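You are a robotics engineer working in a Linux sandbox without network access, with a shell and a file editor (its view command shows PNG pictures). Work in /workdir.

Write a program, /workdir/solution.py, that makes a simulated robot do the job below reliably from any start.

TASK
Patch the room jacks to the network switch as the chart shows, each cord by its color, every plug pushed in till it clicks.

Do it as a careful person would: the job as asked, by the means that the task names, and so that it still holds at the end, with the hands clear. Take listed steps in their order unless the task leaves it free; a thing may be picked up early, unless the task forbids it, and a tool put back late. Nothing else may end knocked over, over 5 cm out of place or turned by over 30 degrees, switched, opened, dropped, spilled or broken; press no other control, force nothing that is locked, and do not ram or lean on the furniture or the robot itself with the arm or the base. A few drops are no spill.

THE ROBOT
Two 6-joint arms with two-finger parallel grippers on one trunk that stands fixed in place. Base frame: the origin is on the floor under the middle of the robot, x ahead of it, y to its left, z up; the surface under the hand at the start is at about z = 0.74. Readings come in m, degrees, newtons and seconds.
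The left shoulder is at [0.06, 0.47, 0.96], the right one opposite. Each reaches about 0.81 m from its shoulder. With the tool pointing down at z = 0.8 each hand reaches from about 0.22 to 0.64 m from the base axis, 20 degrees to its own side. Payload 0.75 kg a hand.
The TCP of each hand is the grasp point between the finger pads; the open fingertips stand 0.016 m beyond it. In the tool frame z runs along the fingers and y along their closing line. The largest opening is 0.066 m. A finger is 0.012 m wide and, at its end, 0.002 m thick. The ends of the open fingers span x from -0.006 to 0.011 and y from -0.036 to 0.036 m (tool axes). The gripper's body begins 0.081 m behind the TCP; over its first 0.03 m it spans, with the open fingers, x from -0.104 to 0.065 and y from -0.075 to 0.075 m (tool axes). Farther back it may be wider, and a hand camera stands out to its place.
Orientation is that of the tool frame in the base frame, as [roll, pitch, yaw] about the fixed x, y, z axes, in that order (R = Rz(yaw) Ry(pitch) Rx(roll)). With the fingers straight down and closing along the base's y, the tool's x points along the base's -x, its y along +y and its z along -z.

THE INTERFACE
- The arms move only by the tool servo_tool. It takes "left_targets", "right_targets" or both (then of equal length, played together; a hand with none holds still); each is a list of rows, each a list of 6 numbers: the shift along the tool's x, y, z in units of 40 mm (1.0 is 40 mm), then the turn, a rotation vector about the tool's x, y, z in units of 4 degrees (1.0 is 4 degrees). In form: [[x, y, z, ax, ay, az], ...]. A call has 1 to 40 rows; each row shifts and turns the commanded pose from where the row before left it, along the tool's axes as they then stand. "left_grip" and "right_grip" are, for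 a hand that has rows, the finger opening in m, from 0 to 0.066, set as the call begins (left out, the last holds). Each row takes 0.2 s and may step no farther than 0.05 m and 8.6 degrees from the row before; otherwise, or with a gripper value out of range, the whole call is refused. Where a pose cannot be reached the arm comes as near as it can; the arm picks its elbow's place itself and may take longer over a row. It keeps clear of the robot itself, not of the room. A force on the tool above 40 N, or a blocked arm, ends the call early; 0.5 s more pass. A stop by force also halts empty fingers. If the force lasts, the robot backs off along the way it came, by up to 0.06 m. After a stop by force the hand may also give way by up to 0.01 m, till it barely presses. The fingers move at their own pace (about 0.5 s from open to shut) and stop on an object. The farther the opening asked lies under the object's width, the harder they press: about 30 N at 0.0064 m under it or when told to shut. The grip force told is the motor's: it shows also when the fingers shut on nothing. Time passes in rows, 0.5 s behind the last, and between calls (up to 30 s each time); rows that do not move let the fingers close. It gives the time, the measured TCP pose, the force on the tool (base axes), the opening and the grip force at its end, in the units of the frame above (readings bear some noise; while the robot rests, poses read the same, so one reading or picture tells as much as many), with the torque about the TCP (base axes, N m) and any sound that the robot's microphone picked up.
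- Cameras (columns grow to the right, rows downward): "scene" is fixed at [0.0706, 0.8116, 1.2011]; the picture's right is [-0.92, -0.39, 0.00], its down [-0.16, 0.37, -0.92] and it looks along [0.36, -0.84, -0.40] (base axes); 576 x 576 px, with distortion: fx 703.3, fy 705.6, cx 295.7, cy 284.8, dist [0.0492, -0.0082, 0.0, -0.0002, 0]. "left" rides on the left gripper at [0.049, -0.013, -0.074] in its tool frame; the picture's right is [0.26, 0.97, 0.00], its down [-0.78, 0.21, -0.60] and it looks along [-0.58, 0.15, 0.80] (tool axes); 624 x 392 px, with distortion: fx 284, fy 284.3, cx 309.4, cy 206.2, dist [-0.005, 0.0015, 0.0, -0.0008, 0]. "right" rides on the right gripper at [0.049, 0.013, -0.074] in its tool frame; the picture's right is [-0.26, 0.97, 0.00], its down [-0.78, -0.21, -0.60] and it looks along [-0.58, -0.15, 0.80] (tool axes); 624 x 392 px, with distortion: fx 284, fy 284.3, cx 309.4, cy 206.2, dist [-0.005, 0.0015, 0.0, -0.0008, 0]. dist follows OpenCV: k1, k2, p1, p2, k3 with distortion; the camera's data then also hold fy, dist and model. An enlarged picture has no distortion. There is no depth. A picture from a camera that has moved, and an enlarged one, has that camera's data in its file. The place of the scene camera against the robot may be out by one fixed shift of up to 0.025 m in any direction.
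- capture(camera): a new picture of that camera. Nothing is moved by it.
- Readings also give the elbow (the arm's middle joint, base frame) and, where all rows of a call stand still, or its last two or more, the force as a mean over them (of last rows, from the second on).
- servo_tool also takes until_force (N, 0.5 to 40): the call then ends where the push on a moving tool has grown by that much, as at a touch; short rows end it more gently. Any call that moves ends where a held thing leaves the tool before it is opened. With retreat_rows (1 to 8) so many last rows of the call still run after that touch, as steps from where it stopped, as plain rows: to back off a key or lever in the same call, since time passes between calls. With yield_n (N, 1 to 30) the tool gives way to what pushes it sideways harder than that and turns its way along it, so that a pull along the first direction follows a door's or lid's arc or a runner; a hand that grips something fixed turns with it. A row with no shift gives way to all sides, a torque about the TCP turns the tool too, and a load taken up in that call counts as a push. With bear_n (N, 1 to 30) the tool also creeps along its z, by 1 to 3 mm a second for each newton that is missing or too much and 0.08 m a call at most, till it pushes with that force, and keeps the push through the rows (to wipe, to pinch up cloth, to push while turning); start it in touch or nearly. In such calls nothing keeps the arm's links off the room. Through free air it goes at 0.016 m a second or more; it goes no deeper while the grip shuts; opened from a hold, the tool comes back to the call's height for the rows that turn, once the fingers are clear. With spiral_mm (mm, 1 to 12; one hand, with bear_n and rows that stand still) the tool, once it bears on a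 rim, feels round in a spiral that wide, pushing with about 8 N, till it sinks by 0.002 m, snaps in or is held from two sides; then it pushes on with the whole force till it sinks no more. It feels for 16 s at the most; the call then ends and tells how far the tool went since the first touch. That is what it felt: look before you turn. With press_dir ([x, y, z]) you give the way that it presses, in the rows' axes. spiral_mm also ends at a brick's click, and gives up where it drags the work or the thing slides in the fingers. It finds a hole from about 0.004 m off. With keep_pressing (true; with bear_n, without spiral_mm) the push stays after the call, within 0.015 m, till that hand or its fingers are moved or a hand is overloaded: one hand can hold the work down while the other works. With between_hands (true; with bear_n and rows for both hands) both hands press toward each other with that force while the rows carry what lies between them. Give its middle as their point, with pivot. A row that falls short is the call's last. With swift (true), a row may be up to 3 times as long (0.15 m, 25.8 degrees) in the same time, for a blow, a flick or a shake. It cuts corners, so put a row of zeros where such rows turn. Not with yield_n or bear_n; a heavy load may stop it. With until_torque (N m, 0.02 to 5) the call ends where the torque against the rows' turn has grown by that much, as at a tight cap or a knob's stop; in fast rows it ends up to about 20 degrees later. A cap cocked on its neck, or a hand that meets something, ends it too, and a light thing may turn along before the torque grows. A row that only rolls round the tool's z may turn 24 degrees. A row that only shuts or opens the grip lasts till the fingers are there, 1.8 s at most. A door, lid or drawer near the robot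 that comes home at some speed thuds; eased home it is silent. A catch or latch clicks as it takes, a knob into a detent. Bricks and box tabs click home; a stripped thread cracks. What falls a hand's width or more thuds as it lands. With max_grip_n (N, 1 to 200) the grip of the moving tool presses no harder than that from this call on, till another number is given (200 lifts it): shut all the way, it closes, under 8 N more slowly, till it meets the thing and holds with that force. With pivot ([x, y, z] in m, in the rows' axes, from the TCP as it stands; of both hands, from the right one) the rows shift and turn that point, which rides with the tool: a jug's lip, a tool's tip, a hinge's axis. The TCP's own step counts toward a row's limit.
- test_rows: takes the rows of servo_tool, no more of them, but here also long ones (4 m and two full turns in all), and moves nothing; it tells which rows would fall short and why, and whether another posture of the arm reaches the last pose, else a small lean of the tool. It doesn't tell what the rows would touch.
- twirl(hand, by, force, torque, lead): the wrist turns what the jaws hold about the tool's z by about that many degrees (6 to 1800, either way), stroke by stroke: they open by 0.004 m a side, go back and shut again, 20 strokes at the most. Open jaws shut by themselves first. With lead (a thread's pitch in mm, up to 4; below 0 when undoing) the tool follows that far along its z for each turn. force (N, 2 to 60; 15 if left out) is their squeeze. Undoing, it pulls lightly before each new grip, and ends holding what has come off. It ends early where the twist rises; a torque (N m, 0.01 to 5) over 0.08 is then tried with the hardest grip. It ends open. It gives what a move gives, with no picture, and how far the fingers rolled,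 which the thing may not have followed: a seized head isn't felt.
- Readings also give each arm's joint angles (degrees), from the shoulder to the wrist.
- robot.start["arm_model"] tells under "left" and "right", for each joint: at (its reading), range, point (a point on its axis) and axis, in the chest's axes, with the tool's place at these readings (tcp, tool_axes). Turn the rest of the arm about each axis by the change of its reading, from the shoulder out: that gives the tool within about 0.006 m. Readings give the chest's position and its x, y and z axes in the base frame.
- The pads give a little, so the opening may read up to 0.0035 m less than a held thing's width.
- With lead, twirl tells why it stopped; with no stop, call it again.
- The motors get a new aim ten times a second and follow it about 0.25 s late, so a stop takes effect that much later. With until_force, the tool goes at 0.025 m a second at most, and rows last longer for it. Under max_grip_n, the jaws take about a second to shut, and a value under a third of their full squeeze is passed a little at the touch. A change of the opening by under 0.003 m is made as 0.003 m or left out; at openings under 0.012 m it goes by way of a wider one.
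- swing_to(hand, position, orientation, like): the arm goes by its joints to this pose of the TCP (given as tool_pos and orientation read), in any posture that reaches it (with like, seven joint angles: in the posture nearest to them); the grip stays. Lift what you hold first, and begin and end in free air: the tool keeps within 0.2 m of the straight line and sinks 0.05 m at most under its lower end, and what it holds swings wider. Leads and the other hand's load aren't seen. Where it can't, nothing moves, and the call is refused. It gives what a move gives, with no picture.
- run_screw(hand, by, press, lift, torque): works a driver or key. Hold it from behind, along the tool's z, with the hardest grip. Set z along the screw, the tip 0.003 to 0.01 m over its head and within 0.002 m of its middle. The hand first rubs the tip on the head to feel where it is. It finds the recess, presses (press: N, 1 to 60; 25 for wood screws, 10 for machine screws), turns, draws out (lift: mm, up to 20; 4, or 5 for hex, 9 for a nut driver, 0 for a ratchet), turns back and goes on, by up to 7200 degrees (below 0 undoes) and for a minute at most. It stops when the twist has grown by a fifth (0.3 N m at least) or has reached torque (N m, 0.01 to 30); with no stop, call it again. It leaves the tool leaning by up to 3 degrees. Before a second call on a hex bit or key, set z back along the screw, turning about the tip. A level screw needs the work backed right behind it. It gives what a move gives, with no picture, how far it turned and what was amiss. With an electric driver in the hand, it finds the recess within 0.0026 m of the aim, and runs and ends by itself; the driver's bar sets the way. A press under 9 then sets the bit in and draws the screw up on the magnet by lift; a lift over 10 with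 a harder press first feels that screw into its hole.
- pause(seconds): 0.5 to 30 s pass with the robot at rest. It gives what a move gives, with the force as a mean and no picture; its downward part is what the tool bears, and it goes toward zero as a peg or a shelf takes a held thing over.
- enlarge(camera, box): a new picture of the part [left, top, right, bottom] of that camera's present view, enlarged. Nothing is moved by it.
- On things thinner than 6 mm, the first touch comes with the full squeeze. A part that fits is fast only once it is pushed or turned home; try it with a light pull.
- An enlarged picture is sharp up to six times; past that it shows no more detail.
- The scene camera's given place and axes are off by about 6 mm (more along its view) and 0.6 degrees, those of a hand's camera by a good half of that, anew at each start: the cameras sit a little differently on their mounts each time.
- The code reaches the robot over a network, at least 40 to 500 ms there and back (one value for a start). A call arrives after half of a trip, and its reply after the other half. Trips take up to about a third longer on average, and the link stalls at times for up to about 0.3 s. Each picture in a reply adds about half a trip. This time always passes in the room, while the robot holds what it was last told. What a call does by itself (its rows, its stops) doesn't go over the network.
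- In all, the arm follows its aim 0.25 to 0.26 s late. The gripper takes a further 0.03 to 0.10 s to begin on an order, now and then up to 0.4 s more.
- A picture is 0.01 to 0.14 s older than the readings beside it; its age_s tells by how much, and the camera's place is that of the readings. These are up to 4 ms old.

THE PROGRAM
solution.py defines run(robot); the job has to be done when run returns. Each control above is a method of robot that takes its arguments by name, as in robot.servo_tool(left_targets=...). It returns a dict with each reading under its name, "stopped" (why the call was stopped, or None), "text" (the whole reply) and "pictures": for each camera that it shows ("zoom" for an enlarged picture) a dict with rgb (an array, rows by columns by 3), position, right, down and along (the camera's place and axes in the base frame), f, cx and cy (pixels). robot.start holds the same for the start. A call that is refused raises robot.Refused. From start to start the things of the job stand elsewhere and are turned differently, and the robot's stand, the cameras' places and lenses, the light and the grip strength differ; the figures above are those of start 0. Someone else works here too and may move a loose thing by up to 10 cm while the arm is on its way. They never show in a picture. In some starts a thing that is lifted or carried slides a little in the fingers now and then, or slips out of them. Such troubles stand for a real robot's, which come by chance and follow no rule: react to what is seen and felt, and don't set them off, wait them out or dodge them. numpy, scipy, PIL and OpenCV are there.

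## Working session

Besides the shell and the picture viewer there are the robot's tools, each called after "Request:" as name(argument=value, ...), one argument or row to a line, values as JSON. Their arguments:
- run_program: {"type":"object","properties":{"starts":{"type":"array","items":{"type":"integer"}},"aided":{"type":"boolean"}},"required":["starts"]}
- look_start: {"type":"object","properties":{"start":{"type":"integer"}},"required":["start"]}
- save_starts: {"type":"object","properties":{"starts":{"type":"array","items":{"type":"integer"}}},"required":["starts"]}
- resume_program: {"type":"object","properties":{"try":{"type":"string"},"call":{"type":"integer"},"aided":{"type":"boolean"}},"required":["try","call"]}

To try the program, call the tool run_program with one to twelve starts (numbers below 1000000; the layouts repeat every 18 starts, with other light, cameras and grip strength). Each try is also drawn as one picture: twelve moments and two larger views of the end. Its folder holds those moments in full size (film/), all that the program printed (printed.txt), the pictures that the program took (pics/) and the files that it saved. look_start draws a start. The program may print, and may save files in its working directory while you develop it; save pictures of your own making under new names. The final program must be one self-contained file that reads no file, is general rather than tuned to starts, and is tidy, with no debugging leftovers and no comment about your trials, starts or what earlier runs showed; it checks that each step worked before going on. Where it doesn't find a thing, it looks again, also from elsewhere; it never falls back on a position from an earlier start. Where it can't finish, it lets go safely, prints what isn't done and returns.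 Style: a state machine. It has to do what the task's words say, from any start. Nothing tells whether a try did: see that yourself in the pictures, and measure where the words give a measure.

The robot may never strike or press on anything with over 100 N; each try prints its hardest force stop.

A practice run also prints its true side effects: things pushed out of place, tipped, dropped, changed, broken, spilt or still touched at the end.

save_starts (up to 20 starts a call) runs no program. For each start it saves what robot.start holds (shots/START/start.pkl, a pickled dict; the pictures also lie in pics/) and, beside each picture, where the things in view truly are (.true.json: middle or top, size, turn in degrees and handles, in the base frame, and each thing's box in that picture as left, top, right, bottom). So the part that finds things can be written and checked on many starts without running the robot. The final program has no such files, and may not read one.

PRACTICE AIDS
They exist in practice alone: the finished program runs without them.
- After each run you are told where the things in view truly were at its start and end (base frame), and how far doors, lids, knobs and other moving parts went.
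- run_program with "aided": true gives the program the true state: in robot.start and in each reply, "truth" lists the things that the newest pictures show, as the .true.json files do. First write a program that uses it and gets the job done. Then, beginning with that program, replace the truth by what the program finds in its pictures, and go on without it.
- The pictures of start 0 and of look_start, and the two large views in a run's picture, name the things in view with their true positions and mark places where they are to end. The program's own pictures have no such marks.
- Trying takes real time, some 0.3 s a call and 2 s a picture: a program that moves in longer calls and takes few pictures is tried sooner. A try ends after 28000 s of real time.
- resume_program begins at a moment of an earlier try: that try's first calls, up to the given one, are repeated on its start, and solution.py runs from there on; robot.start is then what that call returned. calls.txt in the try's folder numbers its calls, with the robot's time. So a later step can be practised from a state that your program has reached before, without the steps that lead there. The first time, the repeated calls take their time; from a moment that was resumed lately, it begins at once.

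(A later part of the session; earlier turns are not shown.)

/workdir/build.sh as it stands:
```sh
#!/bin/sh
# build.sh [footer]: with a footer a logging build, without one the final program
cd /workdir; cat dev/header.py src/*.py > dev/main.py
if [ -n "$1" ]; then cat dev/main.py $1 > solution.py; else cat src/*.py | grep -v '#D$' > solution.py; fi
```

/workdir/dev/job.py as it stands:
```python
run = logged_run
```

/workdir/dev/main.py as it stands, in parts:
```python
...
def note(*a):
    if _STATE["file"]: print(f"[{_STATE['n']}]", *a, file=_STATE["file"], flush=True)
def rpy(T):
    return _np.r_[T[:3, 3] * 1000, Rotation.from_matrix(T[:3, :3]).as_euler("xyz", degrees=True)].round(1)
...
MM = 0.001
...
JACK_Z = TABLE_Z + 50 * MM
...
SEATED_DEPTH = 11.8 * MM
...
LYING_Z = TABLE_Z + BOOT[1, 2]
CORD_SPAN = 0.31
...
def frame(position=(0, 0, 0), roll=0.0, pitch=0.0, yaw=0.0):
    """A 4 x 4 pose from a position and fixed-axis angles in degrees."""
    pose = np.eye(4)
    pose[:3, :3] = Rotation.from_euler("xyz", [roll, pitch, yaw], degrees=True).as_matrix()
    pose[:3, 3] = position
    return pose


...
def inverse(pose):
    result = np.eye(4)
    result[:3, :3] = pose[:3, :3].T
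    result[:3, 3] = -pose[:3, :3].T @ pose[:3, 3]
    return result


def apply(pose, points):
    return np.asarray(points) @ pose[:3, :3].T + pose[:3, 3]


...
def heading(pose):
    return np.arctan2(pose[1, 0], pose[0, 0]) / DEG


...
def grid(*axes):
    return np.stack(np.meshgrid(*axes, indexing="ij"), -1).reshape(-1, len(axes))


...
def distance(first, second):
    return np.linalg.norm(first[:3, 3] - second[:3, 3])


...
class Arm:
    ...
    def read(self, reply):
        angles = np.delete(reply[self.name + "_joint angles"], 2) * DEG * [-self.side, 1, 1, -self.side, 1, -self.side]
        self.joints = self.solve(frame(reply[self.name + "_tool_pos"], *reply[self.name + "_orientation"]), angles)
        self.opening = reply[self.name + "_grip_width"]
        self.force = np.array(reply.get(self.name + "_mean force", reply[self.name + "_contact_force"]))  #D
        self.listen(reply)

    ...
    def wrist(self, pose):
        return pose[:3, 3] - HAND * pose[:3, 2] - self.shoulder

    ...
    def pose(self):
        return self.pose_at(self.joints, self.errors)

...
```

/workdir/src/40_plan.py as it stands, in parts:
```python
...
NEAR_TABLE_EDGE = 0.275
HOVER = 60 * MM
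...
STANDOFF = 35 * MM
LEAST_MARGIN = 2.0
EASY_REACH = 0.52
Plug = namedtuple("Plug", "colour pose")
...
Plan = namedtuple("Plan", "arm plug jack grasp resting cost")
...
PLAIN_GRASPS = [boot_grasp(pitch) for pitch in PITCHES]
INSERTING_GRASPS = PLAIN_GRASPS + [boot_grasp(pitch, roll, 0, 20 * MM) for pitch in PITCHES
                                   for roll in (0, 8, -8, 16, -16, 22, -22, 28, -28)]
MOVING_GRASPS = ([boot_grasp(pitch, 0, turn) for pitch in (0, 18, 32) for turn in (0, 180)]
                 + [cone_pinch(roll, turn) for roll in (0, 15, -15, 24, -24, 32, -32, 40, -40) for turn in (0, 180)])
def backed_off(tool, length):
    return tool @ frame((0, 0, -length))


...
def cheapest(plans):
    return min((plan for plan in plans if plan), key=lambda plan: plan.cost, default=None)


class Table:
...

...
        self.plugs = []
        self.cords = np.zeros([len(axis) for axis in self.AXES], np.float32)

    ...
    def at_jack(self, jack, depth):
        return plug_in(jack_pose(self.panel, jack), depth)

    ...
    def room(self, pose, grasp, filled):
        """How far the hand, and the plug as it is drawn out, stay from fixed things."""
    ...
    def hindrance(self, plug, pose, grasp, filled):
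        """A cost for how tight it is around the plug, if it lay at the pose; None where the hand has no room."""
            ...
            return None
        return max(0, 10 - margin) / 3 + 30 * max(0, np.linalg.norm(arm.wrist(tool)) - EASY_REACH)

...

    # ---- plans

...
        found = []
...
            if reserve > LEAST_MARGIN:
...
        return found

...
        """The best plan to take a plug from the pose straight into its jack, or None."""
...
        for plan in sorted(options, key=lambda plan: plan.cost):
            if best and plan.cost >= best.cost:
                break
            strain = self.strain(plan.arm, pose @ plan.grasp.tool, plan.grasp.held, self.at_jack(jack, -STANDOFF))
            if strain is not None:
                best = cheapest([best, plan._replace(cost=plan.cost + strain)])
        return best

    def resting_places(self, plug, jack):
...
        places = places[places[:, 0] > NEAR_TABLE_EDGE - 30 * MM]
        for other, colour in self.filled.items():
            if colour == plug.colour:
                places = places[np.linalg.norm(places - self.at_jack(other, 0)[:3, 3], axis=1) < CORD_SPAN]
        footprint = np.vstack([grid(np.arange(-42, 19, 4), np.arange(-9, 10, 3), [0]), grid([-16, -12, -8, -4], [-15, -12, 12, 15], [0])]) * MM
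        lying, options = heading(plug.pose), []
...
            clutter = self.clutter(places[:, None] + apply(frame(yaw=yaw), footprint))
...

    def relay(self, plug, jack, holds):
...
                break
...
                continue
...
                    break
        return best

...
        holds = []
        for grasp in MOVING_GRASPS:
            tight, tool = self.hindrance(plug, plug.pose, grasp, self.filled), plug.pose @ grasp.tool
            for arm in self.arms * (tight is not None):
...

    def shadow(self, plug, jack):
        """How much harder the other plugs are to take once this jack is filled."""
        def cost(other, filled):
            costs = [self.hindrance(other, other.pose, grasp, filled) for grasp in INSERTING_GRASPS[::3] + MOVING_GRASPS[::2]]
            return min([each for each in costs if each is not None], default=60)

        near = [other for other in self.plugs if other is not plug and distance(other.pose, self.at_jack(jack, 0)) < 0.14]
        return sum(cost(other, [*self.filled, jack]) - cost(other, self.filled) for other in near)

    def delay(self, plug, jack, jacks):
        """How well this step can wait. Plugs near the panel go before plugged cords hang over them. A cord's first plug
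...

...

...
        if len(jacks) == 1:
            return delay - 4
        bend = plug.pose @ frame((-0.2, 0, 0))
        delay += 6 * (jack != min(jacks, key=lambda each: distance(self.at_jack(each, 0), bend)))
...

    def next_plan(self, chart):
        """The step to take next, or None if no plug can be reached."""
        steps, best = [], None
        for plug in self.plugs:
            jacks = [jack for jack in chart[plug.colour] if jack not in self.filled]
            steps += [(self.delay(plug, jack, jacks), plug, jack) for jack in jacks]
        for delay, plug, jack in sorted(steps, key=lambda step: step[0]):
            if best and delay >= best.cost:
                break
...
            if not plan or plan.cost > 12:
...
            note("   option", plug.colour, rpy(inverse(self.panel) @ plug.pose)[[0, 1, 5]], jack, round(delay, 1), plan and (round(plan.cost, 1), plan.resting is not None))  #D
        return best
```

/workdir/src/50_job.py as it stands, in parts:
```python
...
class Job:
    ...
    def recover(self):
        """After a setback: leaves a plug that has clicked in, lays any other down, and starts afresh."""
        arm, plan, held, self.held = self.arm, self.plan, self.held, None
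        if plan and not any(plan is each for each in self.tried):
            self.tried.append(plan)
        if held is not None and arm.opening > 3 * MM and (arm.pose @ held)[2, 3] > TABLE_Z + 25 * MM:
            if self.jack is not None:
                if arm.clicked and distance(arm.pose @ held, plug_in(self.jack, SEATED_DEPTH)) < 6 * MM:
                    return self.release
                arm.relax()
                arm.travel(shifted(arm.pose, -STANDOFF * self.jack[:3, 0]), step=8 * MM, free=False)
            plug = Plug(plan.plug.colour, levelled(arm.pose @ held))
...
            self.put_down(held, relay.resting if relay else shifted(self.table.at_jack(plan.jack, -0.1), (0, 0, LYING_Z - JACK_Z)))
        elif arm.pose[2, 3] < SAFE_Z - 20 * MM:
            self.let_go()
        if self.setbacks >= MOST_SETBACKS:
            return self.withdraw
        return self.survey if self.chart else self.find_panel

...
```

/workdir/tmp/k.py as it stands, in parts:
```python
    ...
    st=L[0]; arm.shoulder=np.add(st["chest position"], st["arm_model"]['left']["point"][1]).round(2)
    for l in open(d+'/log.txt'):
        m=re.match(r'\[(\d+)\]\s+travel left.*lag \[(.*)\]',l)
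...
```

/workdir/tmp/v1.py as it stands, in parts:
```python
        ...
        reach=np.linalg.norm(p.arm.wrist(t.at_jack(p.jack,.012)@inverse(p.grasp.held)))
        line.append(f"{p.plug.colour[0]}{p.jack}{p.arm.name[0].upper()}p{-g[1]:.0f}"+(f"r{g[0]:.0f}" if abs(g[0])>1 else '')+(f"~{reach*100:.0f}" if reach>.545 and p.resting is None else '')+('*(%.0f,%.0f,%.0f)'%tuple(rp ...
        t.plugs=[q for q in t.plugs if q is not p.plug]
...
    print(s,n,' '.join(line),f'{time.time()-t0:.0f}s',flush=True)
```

```bash
cd /workdir && python3 - <<'EOF'
p='/workdir/src/40_plan.py'; s=open(p).read()
old=s[s.index("    def insertion(self, plug, pose, jack, grasps):"):s.index("    def resting_places")]
new='''    def pushers(self, jack, grasps):
        """The arms and grasps with which a plug can be pushed into the jack, as (cost, arm, grasp).
        A stretched arm pushes badly."""
        found = []
        for arm, grasp in itertools.product(self.arms, grasps):
            tool = self.at_jack(jack, SEATED_DEPTH + 5 * MM) @ inverse(grasp.held)
            reserve, reach = arm.margin([tool]), np.linalg.norm(arm.wrist(tool))
            if reserve > LEAST_MARGIN:
                tries = sum(plan.jack == jack and plan.arm is arm and np.allclose(plan.grasp.held, grasp.held) for plan in self.tried)
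                found.append((max(0, 10 - reserve) / 2 + 90 * max(0, reach - EASY_REACH) + tries, arm, grasp))
        return found

    def insertion(self, plug, pose, jack, pushers):
        """The best plan to take a plug from the pose straight into its jack, or None."""
        options, best = [], None
        for cost, arm, grasp in pushers:
            tight = self.hindrance(plug, pose, grasp, self.filled) if arm.margin([pose @ grasp.tool]) > LEAST_MARGIN else None
            if tight is not None:
                options.append(Plan(arm, plug, jack, grasp, None, cost + tight + self.doubt(arm, plug.colour, pose, grasp)))
        for plan in sorted(options, key=lambda plan: plan.cost):
            if best and plan.cost >= best.cost:
                break
            strain = self.strain(plan.arm, pose @ plan.grasp.tool, plan.grasp.held, self.at_jack(jack, -STANDOFF))
            if strain is not None:
                best = cheapest([best, plan._replace(cost=plan.cost + strain)])
        return best

'''
s=s.replace(old,new)
old=s[s.index("    def doubt(self"):s.index("    # ---- plans")]
new='''    def doubt(self, arm, colour, pose, grasp):
        """A cost for the ways that have already been tried with a plug that lay at the pose."""
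        tried = [plan for plan in self.tried if plan.plug.colour == colour and distance(plan.plug.pose, pose) < 20 * MM]
        return sum(4 * (plan.arm is arm) * (1 + (plan.grasp is grasp)) + 3 * (plan.grasp.widths == grasp.widths) for plan in tried)

'''
s=s.replace(old,new)
old=s[s.index("    def resting_places"):s.index("    def shadow")]
new='''    def resting_places(self, plug, jack):
        """Places on the table for a plug, as (cost, pose), the nearer and clearer ones first."""
        places = apply(self.panel, grid(np.arange(-0.25, -0.069, 0.015), np.arange(-0.26, 0.261, 0.02), [LYING_Z - JACK_Z]))
        places = places[places[:, 0] > NEAR_TABLE_EDGE - 30 * MM]
        for other, colour in self.filled.items():
            if colour == plug.colour:
                places = places[np.linalg.norm(places - self.at_jack(other, 0)[:3, 3], axis=1) < CORD_SPAN]
        footprint = np.vstack([grid(np.arange(-42, 19, 4), np.arange(-9, 10, 3), [0]), grid([-16, -12, -8, -4], [-15, -12, 12, 15], [0])]) * MM
        lying, options = heading(plug.pose), []
        for yaw in lying - np.sign(lying) * np.arange(0, abs(lying) + 45, 25):
            clutter = self.clutter(places[:, None] + apply(frame(yaw=yaw), footprint))
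            costs = (40 * clutter + 12 * np.linalg.norm(places - plug.pose[:3, 3], axis=1) + (abs(yaw - lying) / 50) ** 2
                     + 10 * np.linalg.norm(places - self.at_jack(jack, -0.1)[:3, 3], axis=1))
            options += [(cost, frame(place, yaw=yaw)) for cost, place in zip(costs, places)]
        return sorted(options, key=lambda option: option[0])

    def relay(self, plug, jack, holds):
        """The best plan to lay a plug where it can then be taken into its jack, or None.
        The holds are (cost, arm, grasp), the best first."""
        pushers, best, weighed = self.pushers(jack, PLAIN_GRASPS), None, 0
        for cost, resting in self.resting_places(plug, jack) * bool(holds and pushers):
            if weighed == 60 or (best and cost + holds[0][0] + min(each[0] for each in pushers) + 1.5 > best.cost):
                break
            able = [(extra, arm, grasp) for extra, arm, grasp in holds if arm.margin([resting @ grasp.tool]) > 5]
            if not able or not any(arm.margin([resting @ grasp.tool]) > 8 for _, arm, grasp in pushers):
                continue
            onward = self.insertion(plug, resting, jack, pushers)
            for extra, arm, grasp in able[:3] * bool(onward):
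                strain = self.strain(arm, plug.pose @ grasp.tool, grasp.held, resting)
                if strain is not None and self.room(resting, grasp._replace(opening=40 * MM), self.filled) > 5 * MM:
                    best = cheapest([best, Plan(arm, plug, jack, grasp, resting, cost + extra + strain + onward.cost)])
                    weighed += 1
                    break
        return best

    def holds(self, plug):
        """The best ways to take hold of a plug only to move it."""
        holds = []
        for grasp in MOVING_GRASPS:
            tight, tool = self.hindrance(plug, plug.pose, grasp, self.filled), plug.pose @ grasp.tool
            for arm in self.arms * (tight is not None):
                margin = arm.margin([tool, backed_off(tool, HOVER)])
                if margin > LEAST_MARGIN:
                    holds.append((tight + max(0, 10 - margin) / 3 + self.doubt(arm, plug.colour, plug.pose, grasp), arm, grasp))
        return sorted(holds, key=lambda hold: hold[0])[:8]

'''
s=s.replace(old,new)
old=s[s.index("    def delay(self"):]
new='''    def delay(self, plug, jack, jacks):
        """How well this step can wait. Plugs near the panel go before plugged cords hang over them. A cord's first plug
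        takes the jack on the side of its bend, which moves the second least; and it is the one that has less room to move."""
        def before_panel(each):
            return -apply(inverse(self.panel), each.pose[:3, 3])[0]

        def leeway(each):
            return min(before_panel(each) - 60 * MM, each.pose[0, 3] - NEAR_TABLE_EDGE, 0)

        delay = 60 * before_panel(plug) + self.shadow(plug, jack)
        if len(jacks) == 1:
            return delay - 4
        bend = plug.pose @ frame((-0.2, 0, 0))
        delay += 6 * (jack != min(jacks, key=lambda each: distance(self.at_jack(each, 0), bend)))
        return delay + 12 * any(other.colour == plug.colour and leeway(other) < leeway(plug) for other in self.plugs)

    def next_plan(self, chart):
        """The step to take next, or None if no plug can be reached."""
        steps, best = [], None
        for plug in self.plugs:
            jacks = [jack for jack in chart[plug.colour] if jack not in self.filled]
            steps += [(self.delay(plug, jack, jacks), plug, jack) for jack in jacks]
        for delay, plug, jack in sorted(steps, key=lambda step: step[0]):
            if best and delay >= best.cost:
                break
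            plan = self.insertion(plug, plug.pose, jack, self.pushers(jack, INSERTING_GRASPS))
            if not plan or plan.cost > 12:
                relay = self.relay(plug, jack, self.holds(plug))
                plan = cheapest([plan, relay and relay._replace(cost=relay.cost + 3)])
            best = cheapest([best, plan and plan._replace(cost=delay + max(0, plan.cost - 8) / 3)])
            note("   option", plug.colour, rpy(inverse(self.panel) @ plug.pose)[[0, 1, 5]], jack, round(delay, 1), plan and (round(plan.cost, 1), plan.resting is not None))  #D
        return best
'''
s=s.replace(old,new)
s=s.replace("def __init__(self, arms, panel, filled, failed):\n        self.arms, self.panel, self.filled, self.failed = arms, panel, filled, failed","def __init__(self, arms, panel, filled, tried):\n        self.arms, self.panel, self.filled, self.tried = arms, panel, filled, tried")
open(p,'w').write(s)
p='/workdir/src/50_job.py'; s=open(p).read()
s=s.replace("self.failed","self.tried")
s=s.replace("relay = self.table.relay(plug, plan.jack, arm, plan.grasp._replace(tool=inverse(held), held=held))","relay = self.table.relay(plug, plan.jack, [(0, arm, plan.grasp._replace(tool=inverse(held), held=held))])")
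open(p,'w').write(s)
p='/workdir/tmp/v1.py'; s=open(p).read()
s=s.replace("""+(f"~{reach*100:.0f}" if reach>.545 else '')+('*RELAY' if p.resting is not None else ''))
        t.plugs=[q for q in t.plugs if q is not p.plug]; t.filled[p.jack]=p.plug.colour""","""+(f"~{reach*100:.0f}" if reach>.545 and p.resting is None else '')+('*(%.0f,%.0f,%.0f)'%tuple(rpy(inverse(P)@p.resting)[[0,1,5]]) if p.resting is not None else ''))
        t.plugs=[q for q in t.plugs if q is not p.plug]
        if p.resting is None: t.filled[p.jack]=p.plug.colour
        else: t.plugs.append(Plug(p.plug.colour,p.resting)); t.tried.append(p)
        if len(line)>18: break""")
open(p,'w').write(s)
EOF
./build.sh dev/job.py && (timeout 550 python3 tmp/v1.py 0 1 2 3 4 5 6 7 8 > tmp/o1.txt & timeout 550 python3 tmp/v1.py 9 10 11 12 13 14 15 16 17 > tmp/o2.txt; wait; cat tmp/o1.txt tmp/o2.txt)
```

```text
0 8 g7Lp18r-22 g3Lp18 r1Lp18 r8Lp25r-8~55 b6Rp18*(-205,-80,86) b6Lp25 b0Rp18*(-160,-40,89) b0Lp18 y5Lp25r-8 y10Lp38~58 4s
1 8 g7Lp-0r-24*(-100,-60,58) g7Lp18r-8 r1Lp-0r24*(-100,40,-93) g3Lp25 r1Lp25r16 r8Lp38 b6Lp25 b0Lp18 y5Lp25 y10Lp38~57 11s
2 8 r1Lp-0r32*(-85,80,-84) g7Rp25r-16 g3Rp18*(-130,40,84) g3Lp18 r1Lp32 r8Lp-0*(-130,-80,-59) r8Rp25 b6Rp32 b0Rp18*(-130,60,98) b0Lp18 y5Lp25 y10Lp18*(-130,-100,-92) y10Rp18 7s
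3 8 r1Lp25 r8Lp25r-8~58 g7Lp18r-8~58 g3Lp18 y5Lp25 y10Lp18*(-190,-220,-67) y10Rp32 b6Lp-18*(-160,40,105) b6Lp25 b0Rp32*(-190,-0,99) b0Lp25 7s
4 8 r1Lp-0r32*(-70,120,-65) g7Rp38r-8 g3Rp18*(-130,40,57) g3Lp25 r1Lp25 r8Lp18*(-115,-80,-41) r8Rp25 y5Lp-0r32*(-115,20,-97) y5Lp32r16 y10Lp32*(-130,-120,-72) y10Rp25 b6Rp38 b0Rp18*(-190,40,88) b0Lp18 15s
5 8 r1Lp18r8 g7Rp25r-8 r8Lp18*(-130,-100,-94) g3Rp18*(-130,40,80) r8Rp18 g3Lp18 b6Rp32 b0Rp18*(-145,60,97) b0Lp18 y5Lp25 y10Lp32*(-130,-140,-102) y10Rp18 5s
6 8 g7Lp18r-8 g3Lp25 r1Lp-0*(-115,80,-113) r1Lp25 r8Lp32 y5Lp18r-22 y10Lp32r-8~57 b6Rp-0r15*(-160,-60,90) b6Rp38~58 b0Lp18 5s
7 8 g7Lp18r-28 y5Lp-0r15*(-85,-0,-89) y5Lp25 y10Lp32r8 g3Lp18 b6Lp25r16 b0Lp18 r1Lp18r8 STUCK [('red', array([ -41.8,   84. , -120. ]))] 9s
8 8 g7Rp25r-8 r1Lp25 r8Lp18*(-130,-40,-78) g3Rp18*(-145,80,75) r8Rp18 g3Lp25 y5Lp32~55 y10Rp25 b6Rp18r8 b0Rp18*(-160,80,84) b0Lp18 6s
9 8 r1Lp38r8 r8Lp38 g7Rp38r-8~58 g3Rp18*(-115,-40,86) g3Lp18 y5Lp25 y10Lp38~58 b6Lp25 b0Lp18 4s
10 8 g7Lp-0r-32*(-70,20,76) g7Lp32 g3Lp25 r1Lp-0r32*(-70,120,-85) r1Lp32 r8Lp25r16~55 y5Lp25r-8 y10Lp38r-8~58 b6Lp25r16 b0Lp25 8s
11 8 g7Lp-0r-15*(-100,-60,50) y5Lp25r16 y10Lp38~57 r1Lp-0r32*(-85,100,-84) r1Lp25 r8Lp38r8 g7Lp18r-8 g3Lp25 b6Lp25 b0Lp18 13s
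12 8 g7Lp-0r-32*(-85,-60,84) g7Lp25r-8 r1Lp-0r32*(-70,100,-75) r1Lp18 r8Lp18r8 g3Lp25r-8 y5Lp25r-8 y10Lp32 b6Lp18r16 b0Lp18 9s
13 8 r1Lp18r22 g7Rp18r-16 r8Rp-32*(-115,-100,-80) r8Rp25 g3Rp18*(-145,120,98) g3Lp25 y5Lp38 y10Rp18 b6Rp25r16 b0Rp18*(-160,80,89) b0Lp18 8s
14 6 r1Lp18 g7Rp25r-22 g3Lp-32*(-115,20,74) r8Lp18*(-130,-60,-74) g3Lp18 r8Rp18 b6Rp25r8 y5Lp25 3s
15 8 r1Lp18r16 g7Rp18r-16 g3Rp18*(-130,60,93) r8Lp18*(-115,-100,-83) r8Rp18 g3Lp18 y5Lp25 y10Rp18r8 b6Rp25r8 b0Rp18*(-160,20,67) b0Lp25 7s
16 8 r1Lp18r22 r8Lp-0*(-145,-20,-57) r8Rp25 g7Rp25r-8 g3Rp18*(-130,100,85) g3Lp25 b6Rp18r8 b0Rp18*(-130,120,73) b0Lp25 y5Lp38 y10Lp18*(-145,-40,-92) y10Rp18 4s
17 8 r1Lp25r16 r8Lp38 g7Rp-0r-24*(-175,-120,73) g7Rp32*(-85,-100,48) g7Lp25 g3Lp18 b6Lp25 b0Lp18 y5Lp25 y10Lp38~57 7s
```

Request:
run_program(
  starts=[18,19,20,24],
)

```text
start 18: the program crashed; ended at 891 s after 750 calls; force stops 5, the hardest at 40 N; side effects: patch yellow a is still touched; picture: runs/024_start18/film.png
truly, at the start (base frame, m): blue patch cord middle [0.338, -0.068, 0.743]; blue plug middle [0.263, 0.029, 0.746], turned 21.0 degrees; blue plug middle [0.306, 0.053, 0.746], turned 24.0 degrees; red patch cord middle [0.307, 0.31, 0.744]; red plug middle [0.361, 0.202, 0.746], turned -141.0 degrees; red plug middle [0.399, 0.222, 0.746], turned -143.0 degrees; green patch cord middle [0.352, -0.078, 0.746]; green plug middle [0.389, 0.04, 0.747], turned -29.0 degrees; green plug middle [0.431, 0.019, 0.747], turned -29.0 degrees; yellow patch cord middle [0.256, 0.265, 0.743]; yellow plug middle [0.247, 0.138, 0.746], turned -176.0 degrees; yellow plug middle [0.293, 0.148, 0.746], turned -170.0 degrees; chrome sleeve middle [0.31, 0.53, 0.763], turned -90.0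 degrees; red scrap tray middle [0.44, 0.56, 0.754], turned -90.0 degrees; worn brown cartridge middle [0.328, 0.61, 0.783], turned -90.0 degrees; beige star tile middle [0.37, -0.285, 0.745], turned -89.0 degrees
truly, at the end (base frame, m): blue patch cord middle [0.307, 0.089, 0.749]; blue plug middle [0.234, -0.001, 0.746], turned 132.0 degrees; blue plug middle [0.336, -0.03, 0.747], turned -157.0 degrees; red patch cord middle [0.354, 0.137, 0.767]; red plug middle [0.453, 0.011, 0.79], turned -92.0 degrees; red plug middle [0.453, 0.269, 0.79], turned -88.0 degrees; green patch cord middle [0.347, 0.113, 0.765]; green plug middle [0.453, 0.04, 0.79], turned -89.0 degrees; green plug middle [0.453, 0.209, 0.79], turned -88.0 degrees; yellow patch cord middle [0.288, 0.166, 0.755]; yellow plug middle [0.406, 0.149, 0.792], turned -90.0 degrees; yellow plug middle [0.369, 0.091, 0.746], turned -146.0 degrees; green tile spacer middle [0.295, -0.428, 0.753], turned -90.0 degrees; green tile spacer middle [0.295, -0.481, 0.753], turned -90.0 degrees; plain red tile middle [0.37, -0.37, 0.745], turned -3.0 degrees; black border strip middle [0.285, -0.315, 0.747], turned -90.0 degrees
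Traceback (most recent call last):
  File "solution.py", line 50, in logged_run
    try: Job(robot).run()
         ~~~~~~~~~~~~~~^^
  File "solution.py", line 1268, in run
    state = state()
  File "solution.py", line 1556, in carry
    view = arm.look()
  File "solution.py", line 905, in look
    return self.view_of(self.listen(self.robot.capture(camera=self.name))["pictures"][self.name])
                                    ~~~~~~~~~~~~~~~~~~^^^^^^^^^^^^^^^^^^
  File "solution.py", line 31, in call
    if _STATE["n"] >= _STATE["most"] or _time.time() - _STATE["began"] > _STATE["seconds"]: raise SystemError("call budget")
                                                                                            ^^^^^^^^^^^^^^^^^^^^^^^^^^^^^^^^
SystemError: call budget

start 19: the program crashed; ended at 915 s after 750 calls; force stops 2, the hardest at 40 N; side effects: patch yellow b is still touched; picture: runs/024_start19/film.png
truly, at the start (base frame, m): blue patch cord middle [0.354, -0.004, 0.743]; blue plug middle [0.329, 0.118, 0.746], turned 0.0 degrees; blue plug middle [0.377, 0.118, 0.746], turned 0.0 degrees; red patch cord middle [0.491, 0.364, 0.743]; red plug middle [0.434, 0.26, 0.746], turned 152.0 degrees; red plug middle [0.476, 0.238, 0.746], turned 152.0 degrees; green patch cord middle [0.452, -0.035, 0.743]; green plug middle [0.443, 0.089, 0.746], turned -7.0 degrees; green plug middle [0.491, 0.083, 0.746], turned -7.0 degrees; yellow patch cord middle [0.319, 0.311, 0.743]; yellow plug middle [0.299, 0.188, 0.746], turned -178.0 degrees; yellow plug middle [0.347, 0.19, 0.746], turned -178.0 degrees; black border strip middle [0.335, -0.265, 0.747], turned -90.0 degrees; beige star tile middle [0.42, -0.235, 0.745], turned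 -89.0 degrees; chrome sleeve middle [0.36, 0.58, 0.763], turned -90.0 degrees; black and red corner tile middle [0.51, -0.235, 0.745], turned -88.0 degrees
truly, at the end (base frame, m): blue patch cord middle [0.397, 0.229, 0.766]; blue plug middle [0.502, 0.349, 0.79], turned -87.0 degrees; blue plug middle [0.502, 0.12, 0.79], turned -91.0 degrees; red patch cord middle [0.42, 0.191, 0.772]; red plug middle [0.503, 0.319, 0.79], turned -88.0 degrees; red plug middle [0.503, 0.06, 0.79], turned -90.0 degrees; green patch cord middle [0.418, 0.148, 0.787]; green plug middle [0.503, 0.091, 0.79], turned -92.0 degrees; green plug middle [0.503, 0.259, 0.79], turned -88.0 degrees; yellow patch cord middle [0.396, 0.106, 0.778]; yellow plug middle [0.503, 0.199, 0.79], turned -88.0 degrees; yellow plug middle [0.48, -0.002, 0.792], turned -89.0 degrees; black and red corner tile middle [0.51, -0.235, 0.745], turned -88.0 degrees; beige star tile middle [0.42, -0.235, 0.745], turned -89.0 degrees; green tile spacer middle [0.345, -0.431, 0.753], turned -90.0 degrees; plain red tile middle [0.6, -0.235, 0.745], turned -2.0 degrees
Traceback (most recent call last):
  File "solution.py", line 50, in logged_run
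    try: Job(robot).run()
         ~~~~~~~~~~~~~~^^
  File "solution.py", line 1268, in run
    state = state()
  File "solution.py", line 1574, in aim
    arm.travel(self.tool_at_jack(-7 * MM), step=4 * MM)
    ~~~~~~~~~~^^^^^^^^^^^^^^^^^^^^^^^^^^^^^^^^^^^^^^^^^
  File "solution.py", line 875, in travel
    if not self.play(commands + commands[-1:] * 2 + [reached + sag], grip):
           ~~~~~~~~~^^^^^^^^^^^^^^^^^^^^^^^^^^^^^^^^^^^^^^^^^^^^^^^^^^^^^^
  File "solution.py", line 855, in play
    reply = self.robot.servo_tool(**{self.name + "_targets": rows[first:first + 40]}, **options)
  File "solution.py", line 31, in call
    if _STATE["n"] >= _STATE["most"] or _time.time() - _STATE["began"] > _STATE["seconds"]: raise SystemError("call budget")
                                                                                            ^^^^^^^^^^^^^^^^^^^^^^^^^^^^^^^^
SystemError: call budget

start 20: the program crashed; ended at 984 s after 750 calls; force stops 0; side effects: patch red a is still touched; picture: runs/024_start20/film.png
truly, at the start (base frame, m): blue patch cord middle [0.3, -0.211, 0.743]; blue plug middle [0.259, -0.093, 0.746], turned 8.0 degrees; blue plug middle [0.307, -0.087, 0.746], turned 8.0 degrees; red patch cord middle [0.408, 0.169, 0.743]; red plug middle [0.397, 0.045, 0.746], turned -174.0 degrees; red plug middle [0.444, 0.05, 0.746], turned -174.0 degrees; green patch cord middle [0.426, -0.221, 0.743]; green plug middle [0.363, -0.113, 0.746], turned 19.0 degrees; green plug middle [0.408, -0.097, 0.746], turned 19.0 degrees; yellow patch cord middle [0.282, 0.215, 0.743]; yellow plug middle [0.254, 0.093, 0.746], turned 178.0 degrees; yellow plug middle [0.302, 0.091, 0.746], turned 178.0 degrees; beige star tile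 middle [0.37, -0.385, 0.745], turned -89.0 degrees; black border strip middle [0.285, -0.415, 0.747], turned -90.0 degrees; black and red corner tile middle [0.46, -0.385, 0.745], turned -88.0 degrees; chrome sleeve middle [0.31, 0.43, 0.763], turned -90.0 degrees
truly, at the end (base frame, m): blue patch cord middle [0.3, -0.211, 0.743]; blue plug middle [0.259, -0.093, 0.746], turned 8.0 degrees; blue plug middle [0.307, -0.086, 0.746], turned 9.0 degrees; red patch cord middle [0.338, 0.044, 0.768]; red plug middle [0.421, -0.091, 0.789], turned -89.0 degrees; red plug middle [0.453, 0.169, 0.79], turned -88.0 degrees; green patch cord middle [0.273, -0.055, 0.748]; green plug middle [0.395, -0.053, 0.746], turned -95.0 degrees; green plug middle [0.393, -0.048, 0.759], turned -80.0 degrees; yellow patch cord middle [0.274, 0.21, 0.743]; yellow plug middle [0.228, 0.095, 0.746], turned 173.0 degrees; yellow plug middle [0.312, 0.083, 0.746], turned -172.0 degrees; chrome sleeve middle [0.31, 0.43, 0.763], turned -90.0 degrees; worn brown cartridge middle [0.328, 0.51, 0.783], turned -90.0 degrees; patch chart middle [0.705, 0.017, 0.873], turned -89.0 degrees; red scrap tray middle [0.44, 0.46, 0.754], turned -90.0 degrees
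Traceback (most recent call last):
  File "solution.py", line 50, in logged_run
    try: Job(robot).run()
         ~~~~~~~~~~~~~~^^
  File "solution.py", line 1268, in run
    state = state()
  File "solution.py", line 1571, in aim
    self.sight_jack(view, spread(3, (1, 2, 1)), (3, 2, 1.2, 0.6, 0.3))
    ~~~~~~~~~~~~~~~^^^^^^^^^^^^^^^^^^^^^^^^^^^^^^^^^^^^^^^^^^^^^^^^^^^
  File "solution.py", line 1438, in sight_jack
    close = arm.look_closely(view, apply(pose, grid([0], [-16, 16], [-7, 20]) * MM))
  File "solution.py", line 914, in look_closely
    return self.view_of(self.listen(self.robot.enlarge(camera=self.name, box=box))["pictures"]["zoom"])
                                    ~~~~~~~~~~~~~~~~~~^^^^^^^^^^^^^^^^^^^^^^^^^^^
  File "solution.py", line 31, in call
    if _STATE["n"] >= _STATE["most"] or _time.time() - _STATE["began"] > _STATE["seconds"]: raise SystemError("call budget")
                                                                                            ^^^^^^^^^^^^^^^^^^^^^^^^^^^^^^^^
SystemError: call budget

start 24: the program crashed; ended at 1481 s after 750 calls; force stops 0; side effects: none; picture: runs/024_start24/film.png
truly, at the start (base frame, m): blue patch cord middle [0.281, -0.104, 0.744]; blue plug middle [0.212, 0.004, 0.746], turned 25.0 degrees; blue plug middle [0.244, 0.007, 0.747], turned 31.0 degrees; red patch cord middle [0.378, 0.315, 0.743]; red plug middle [0.308, 0.212, 0.746], turned 157.0 degrees; red plug middle [0.352, 0.193, 0.746], turned 157.0 degrees; green patch cord middle [0.313, -0.041, 0.743]; green plug middle [0.317, 0.087, 0.746], turned -13.0 degrees; green plug middle [0.362, 0.069, 0.746], turned -7.0 degrees; yellow patch cord middle [0.216, 0.265, 0.743]; yellow plug middle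 [0.204, 0.141, 0.746], turned -175.0 degrees; yellow plug middle [0.251, 0.146, 0.746], turned -175.0 degrees; red scrap tray middle [0.39, 0.56, 0.754], turned -90.0 degrees; chrome sleeve middle [0.26, 0.53, 0.763], turned -90.0 degrees; beige star tile middle [0.32, -0.285, 0.745], turned -89.0 degrees; black and red corner tile middle [0.41, -0.285, 0.745], turned -88.0 degrees
truly, at the end (base frame, m): blue patch cord middle [0.23, -0.036, 0.744]; red patch cord middle [0.282, 0.217, 0.765]; red plug middle [0.403, 0.27, 0.79], turned -88.0 degrees; red plug middle [0.349, 0.108, 0.751], turned -132.0 degrees; green patch cord middle [0.297, 0.152, 0.769]; green plug middle [0.403, 0.21, 0.79], turned -89.0 degrees; green plug middle [0.403, 0.04, 0.79], turned -91.0 degrees; yellow patch cord middle [0.216, 0.265, 0.743]; yellow plug middle [0.204, 0.141, 0.746], turned -175.0 degrees; yellow plug middle [0.252, 0.146, 0.746], turned -174.0 degrees; green tile spacer middle [0.245, -0.428, 0.753], turned -90.0 degrees; green tile spacer middle [0.245, -0.481, 0.753], turned -90.0 degrees; chrome sleeve middle [0.26, 0.53, 0.763], turned -90.0 degrees; plain red tile middle [0.32, -0.37, 0.745], turned -3.0 degrees; black border strip middle [0.235, -0.315, 0.747], turned -90.0 degrees; red scrap tray middle [0.39, 0.56, 0.754], turned -90.0 degrees
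Traceback (most recent call last):
  File "solution.py", line 50, in logged_run
    try: Job(robot).run()
         ~~~~~~~~~~~~~~^^
  File "solution.py", line 1268, in run
    state = state()
  File "solution.py", line 1499, in survey
    self.bring(arm, self.lookout(arm, (x, aside * arm.side, 0.2), -10 * arm.side, pitch))
    ~~~~~~~~~~^^^^^^^^^^^^^^^^^^^^^^^^^^^^^^^^^^^^^^^^^^^^^^^^^^^^^^^^^^^^^^^^^^^^^^^^^^^
  File "solution.py", line 1312, in bring
    self.go(arm, goal, grip)
    ~~~~~~~^^^^^^^^^^^^^^^^^
  File "solution.py", line 1299, in go
    arm.travel(ends[1], goal, grip=grip)
    ~~~~~~~~~~^^^^^^^^^^^^^^^^^^^^^^^^^^
  File "solution.py", line 875, in travel
    if not self.play(commands + commands[-1:] * 2 + [reached + sag], grip):
           ~~~~~~~~~^^^^^^^^^^^^^^^^^^^^^^^^^^^^^^^^^^^^^^^^^^^^^^^^^^^^^^
  File "solution.py", line 855, in play
    reply = self.robot.servo_tool(**{self.name + "_targets": rows[first:first + 40]}, **options)
  File "solution.py", line 31, in call
    if _STATE["n"] >= _STATE["most"] or _time.time() - _STATE["began"] > _STATE["seconds"]: raise SystemError("call budget")
                                                                                            ^^^^^^^^^^^^^^^^^^^^^^^^^^^^^^^^
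SystemError: call budget
```

```bash
cd /workdir && cat > tmp/s.sh <<'EOF'
#!/bin/sh
# s.sh run: one line per plan with what followed
for d in /workdir/runs/$1*; do echo "== $d"; python3 - $d <<'PY'
import sys,re
line=''
for l in open(sys.argv[1]+'/log.txt'):
    l=re.sub(r'\s+',' ',l.strip()); n=l.split(']')[0][1:]
    if ' PLAN ' in l:
        print(line); m=re.match(r'\[(\d+)\] PLAN (\w)\w+ (\w+) \[(.*?)\] jack (\d+) grasp \[(.*?)\] (\d+) rest (None|\[.*?\])',l)
        f=lambda s,ix:','.join('%.0f'%float(s.strip('[]').split()[i]) for i in ix)
        line=f"{m[1]} {m[2].upper()} {m[3]}({f(m[4],(0,1,5))})>{m[5]} g({f(m[6],(0,1,2))})"+('' if m[8]=='None' else f" rest({f(m[8],(0,1,5))})")
    elif 'SETBACK' in l: line+=f" !{n}:"+l.split('SETBACK')[1][:60]
    elif 'STATE aim' in l: line+=' aim'
    elif 'STATE release' in l: line+=' OK'+last
    elif 'STATE verify' in l or 'STATE withdraw' in l: line+=' '+l.split()[-1]+n
    elif 'NOTE' in l: line+=' '+l
    elif ' tip ' in l and ' N ' in l: last='@'+l.split()[2]
    elif '!!' in l and 'snap' not in l: line+=f" {n}:"+l.split('!!')[1][:40]
print(line)
PY
done
EOF
chmod +x tmp/s.sh; tmp/s.sh 024
```

```text
== /workdir/runs/024_start18

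42 L green(-34,-99,61)>7 g(-22,-18,0) !60: carry the panel is not in sight
81 L red(-60,89,-53)>1 g(-0,-18,0) !98: carry the panel is not in sight
119 L red(-67,179,-5)>1 g(8,-25,0) aim OK@18
173 L red(-76,49,-34)>8 g(-0,-18,0) aim aim OK@18
242 L green(-68,-78,17)>7 g(-0,-32,0) aim 274: ['stopped in row 3 (left hand): the for 275: ['stopped in row 4 (left hand): the for 276: ['stopped in row 4 (left hand): the for 277: ['stopped in row 5 (left hand): the for 278: ['stopped in row 4 (left hand): the for !278: push the plug doesn't click
298 L green(-90,-139,-12)>7 g(-0,-25,0) !315: carry the panel is not in sight
333 L green(-102,-95,-19)>7 g(-0,-38,0) aim OK@22
386 L green(-92,26,69)>3 g(-0,-25,0) aim OK@14
435 R blue(-208,-84,114)>6 g(-0,-18,0) rest(-130,-60,89)
463 L blue(-127,-61,89)>6 g(-0,-18,0) !481: carry the panel is not in sight
495 L blue(-58,21,18)>6 g(-0,-25,0) aim aim aim aim aim !583: aim the jack is not in sight
600 L yellow(-198,-0,-79)>5 g(-0,-18,0) aim aim aim aim aim aim !718: enter the plug doesn't enter
735 L yellow(-71,-12,-13)>5 g(-0,-25,0)
== /workdir/runs/024_start19

40 L green(-26,-81,81)>7 g(-24,0,0) rest(-100,-60,56)
73 L green(-67,-73,43)>7 g(-0,-32,0) aim OK@14
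124 L red(-47,52,-119)>1 g(-0,32,180) rest(-115,100,-119)
155 L green(-68,9,63)>3 g(-0,-25,0) aim aim OK@22
224 L red(-85,88,-115)>1 g(8,-18,0) aim OK@22
275 L red(-79,22,-86)>8 g(8,-25,0) aim OK@18
324 L blue(-139,-44,91)>6 g(-0,-25,0) !341: carry the panel is not in sight
358 L blue(-84,-118,9)>6 g(-0,-32,0) aim OK@10
402 L blue(-186,54,84)>0 g(-0,-18,0) !419: carry the panel is not in sight
435 L blue(-108,111,44)>0 g(-0,-25,0) aim aim OK@22
500 L yellow(-251,-12,-98)>5 g(-0,-25,0) aim aim aim OK@18
581 L yellow(-176,-4,-131)>10 g(-0,-38,0) !587: take the plug is not where it was
599 L yellow(-184,-8,-135)>10 g(-0,-32,0) !610: lift the fingers missed the plug
622 L yellow(-197,-25,-137)>10 g(-0,-38,0) !628: take the plug is not where it was
641 L yellow(-203,-26,-138)>10 g(-0,-32,0) !647: take the plug is not where it was
660 L yellow(-204,-30,-138)>10 g(-0,-25,0) 675: ['stopped in row 25 (left hand): the fo !675: carry the left arm's move was cut short 676: ['stopped in row 9 (left hand): the for !676: recover the left arm's move was cut short
685 L yellow(-52,-132,-62)>10 g(28,-32,0) !699: carry the plug sits badly in the fingers
710 L yellow(-103,-174,-76)>10 g(-0,-38,0) aim aim
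== /workdir/runs/024_start20

42 L red(-23,12,-84)>1 g(28,-18,-0) aim aim aim OK@18
127 R green(-63,-108,109)>7 g(-16,-25,-0) aim !148: aim the jack is not in sight
216 L red(-81,68,-63)>8 g(-0,-18,0) rest(-115,-40,-38)
290 R red(-111,-39,-56)>8 g(-0,-18,0) aim !313: aim the jack is not in sight
375 R red(-69,-130,-53)>8 g(-0,-25,0) !390: carry the plug sits badly in the fingers
447 R red(-91,-140,-57)>8 g(-0,-32,0) !465: carry the panel is not in sight
527 R red(-65,-41,-37)>8 g(-0,-18,0) aim !555: aim the jack is not in sight
611 R red(-88,-114,-54)>8 g(-0,-25,0) !626: carry the plug sits badly in the fingers
679 R red(-115,-133,-59)>8 g(-0,-32,0) aim aim aim aim
== /workdir/runs/024_start24

41 L green(-56,-46,84)>7 g(-8,-18,0) aim aim aim OK@18
129 L green(-95,-27,67)>3 g(-0,-25,0) aim OK@18
200 L red(-70,56,-114)>1 g(-0,0,0) rest(-115,140,-114)
249 L red(-94,109,-114)>1 g(8,-25,0) aim OK@26
321 L red(-108,42,-88)>8 g(-0,-32,0) !340: carry the panel is not in sight
375 L red(-93,-134,-61)>8 g(-0,-25,0) !390: carry the plug sits badly in the fingers
425 L red(-131,-92,-72)>8 g(-0,-18,0) !440: carry the plug sits badly in the fingers
478 L red(-115,-110,-69)>8 g(-0,-25,0) !482: take the plug is not where it was
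516 L red(-113,-107,-64)>8 g(-0,-18,0) !523: take the plug is not where it was
557 R red(-113,-107,-65)>8 g(-0,0,0) rest(-115,-140,-40) !560: take the plug is not where it was
594 L red(-114,-112,-66)>8 g(-0,-25,0) !597: take the plug is not where it was
631 R red(-114,-107,-64)>8 g(15,0,0) rest(-115,-140,-39) !634: take the plug is not where it was
668 L red(-114,-111,-69)>8 g(-8,-32,-0) !671: take the plug is not where it was
708 R red(-111,-110,-69)>8 g(24,0,0) rest(-70,-20,-19)
```

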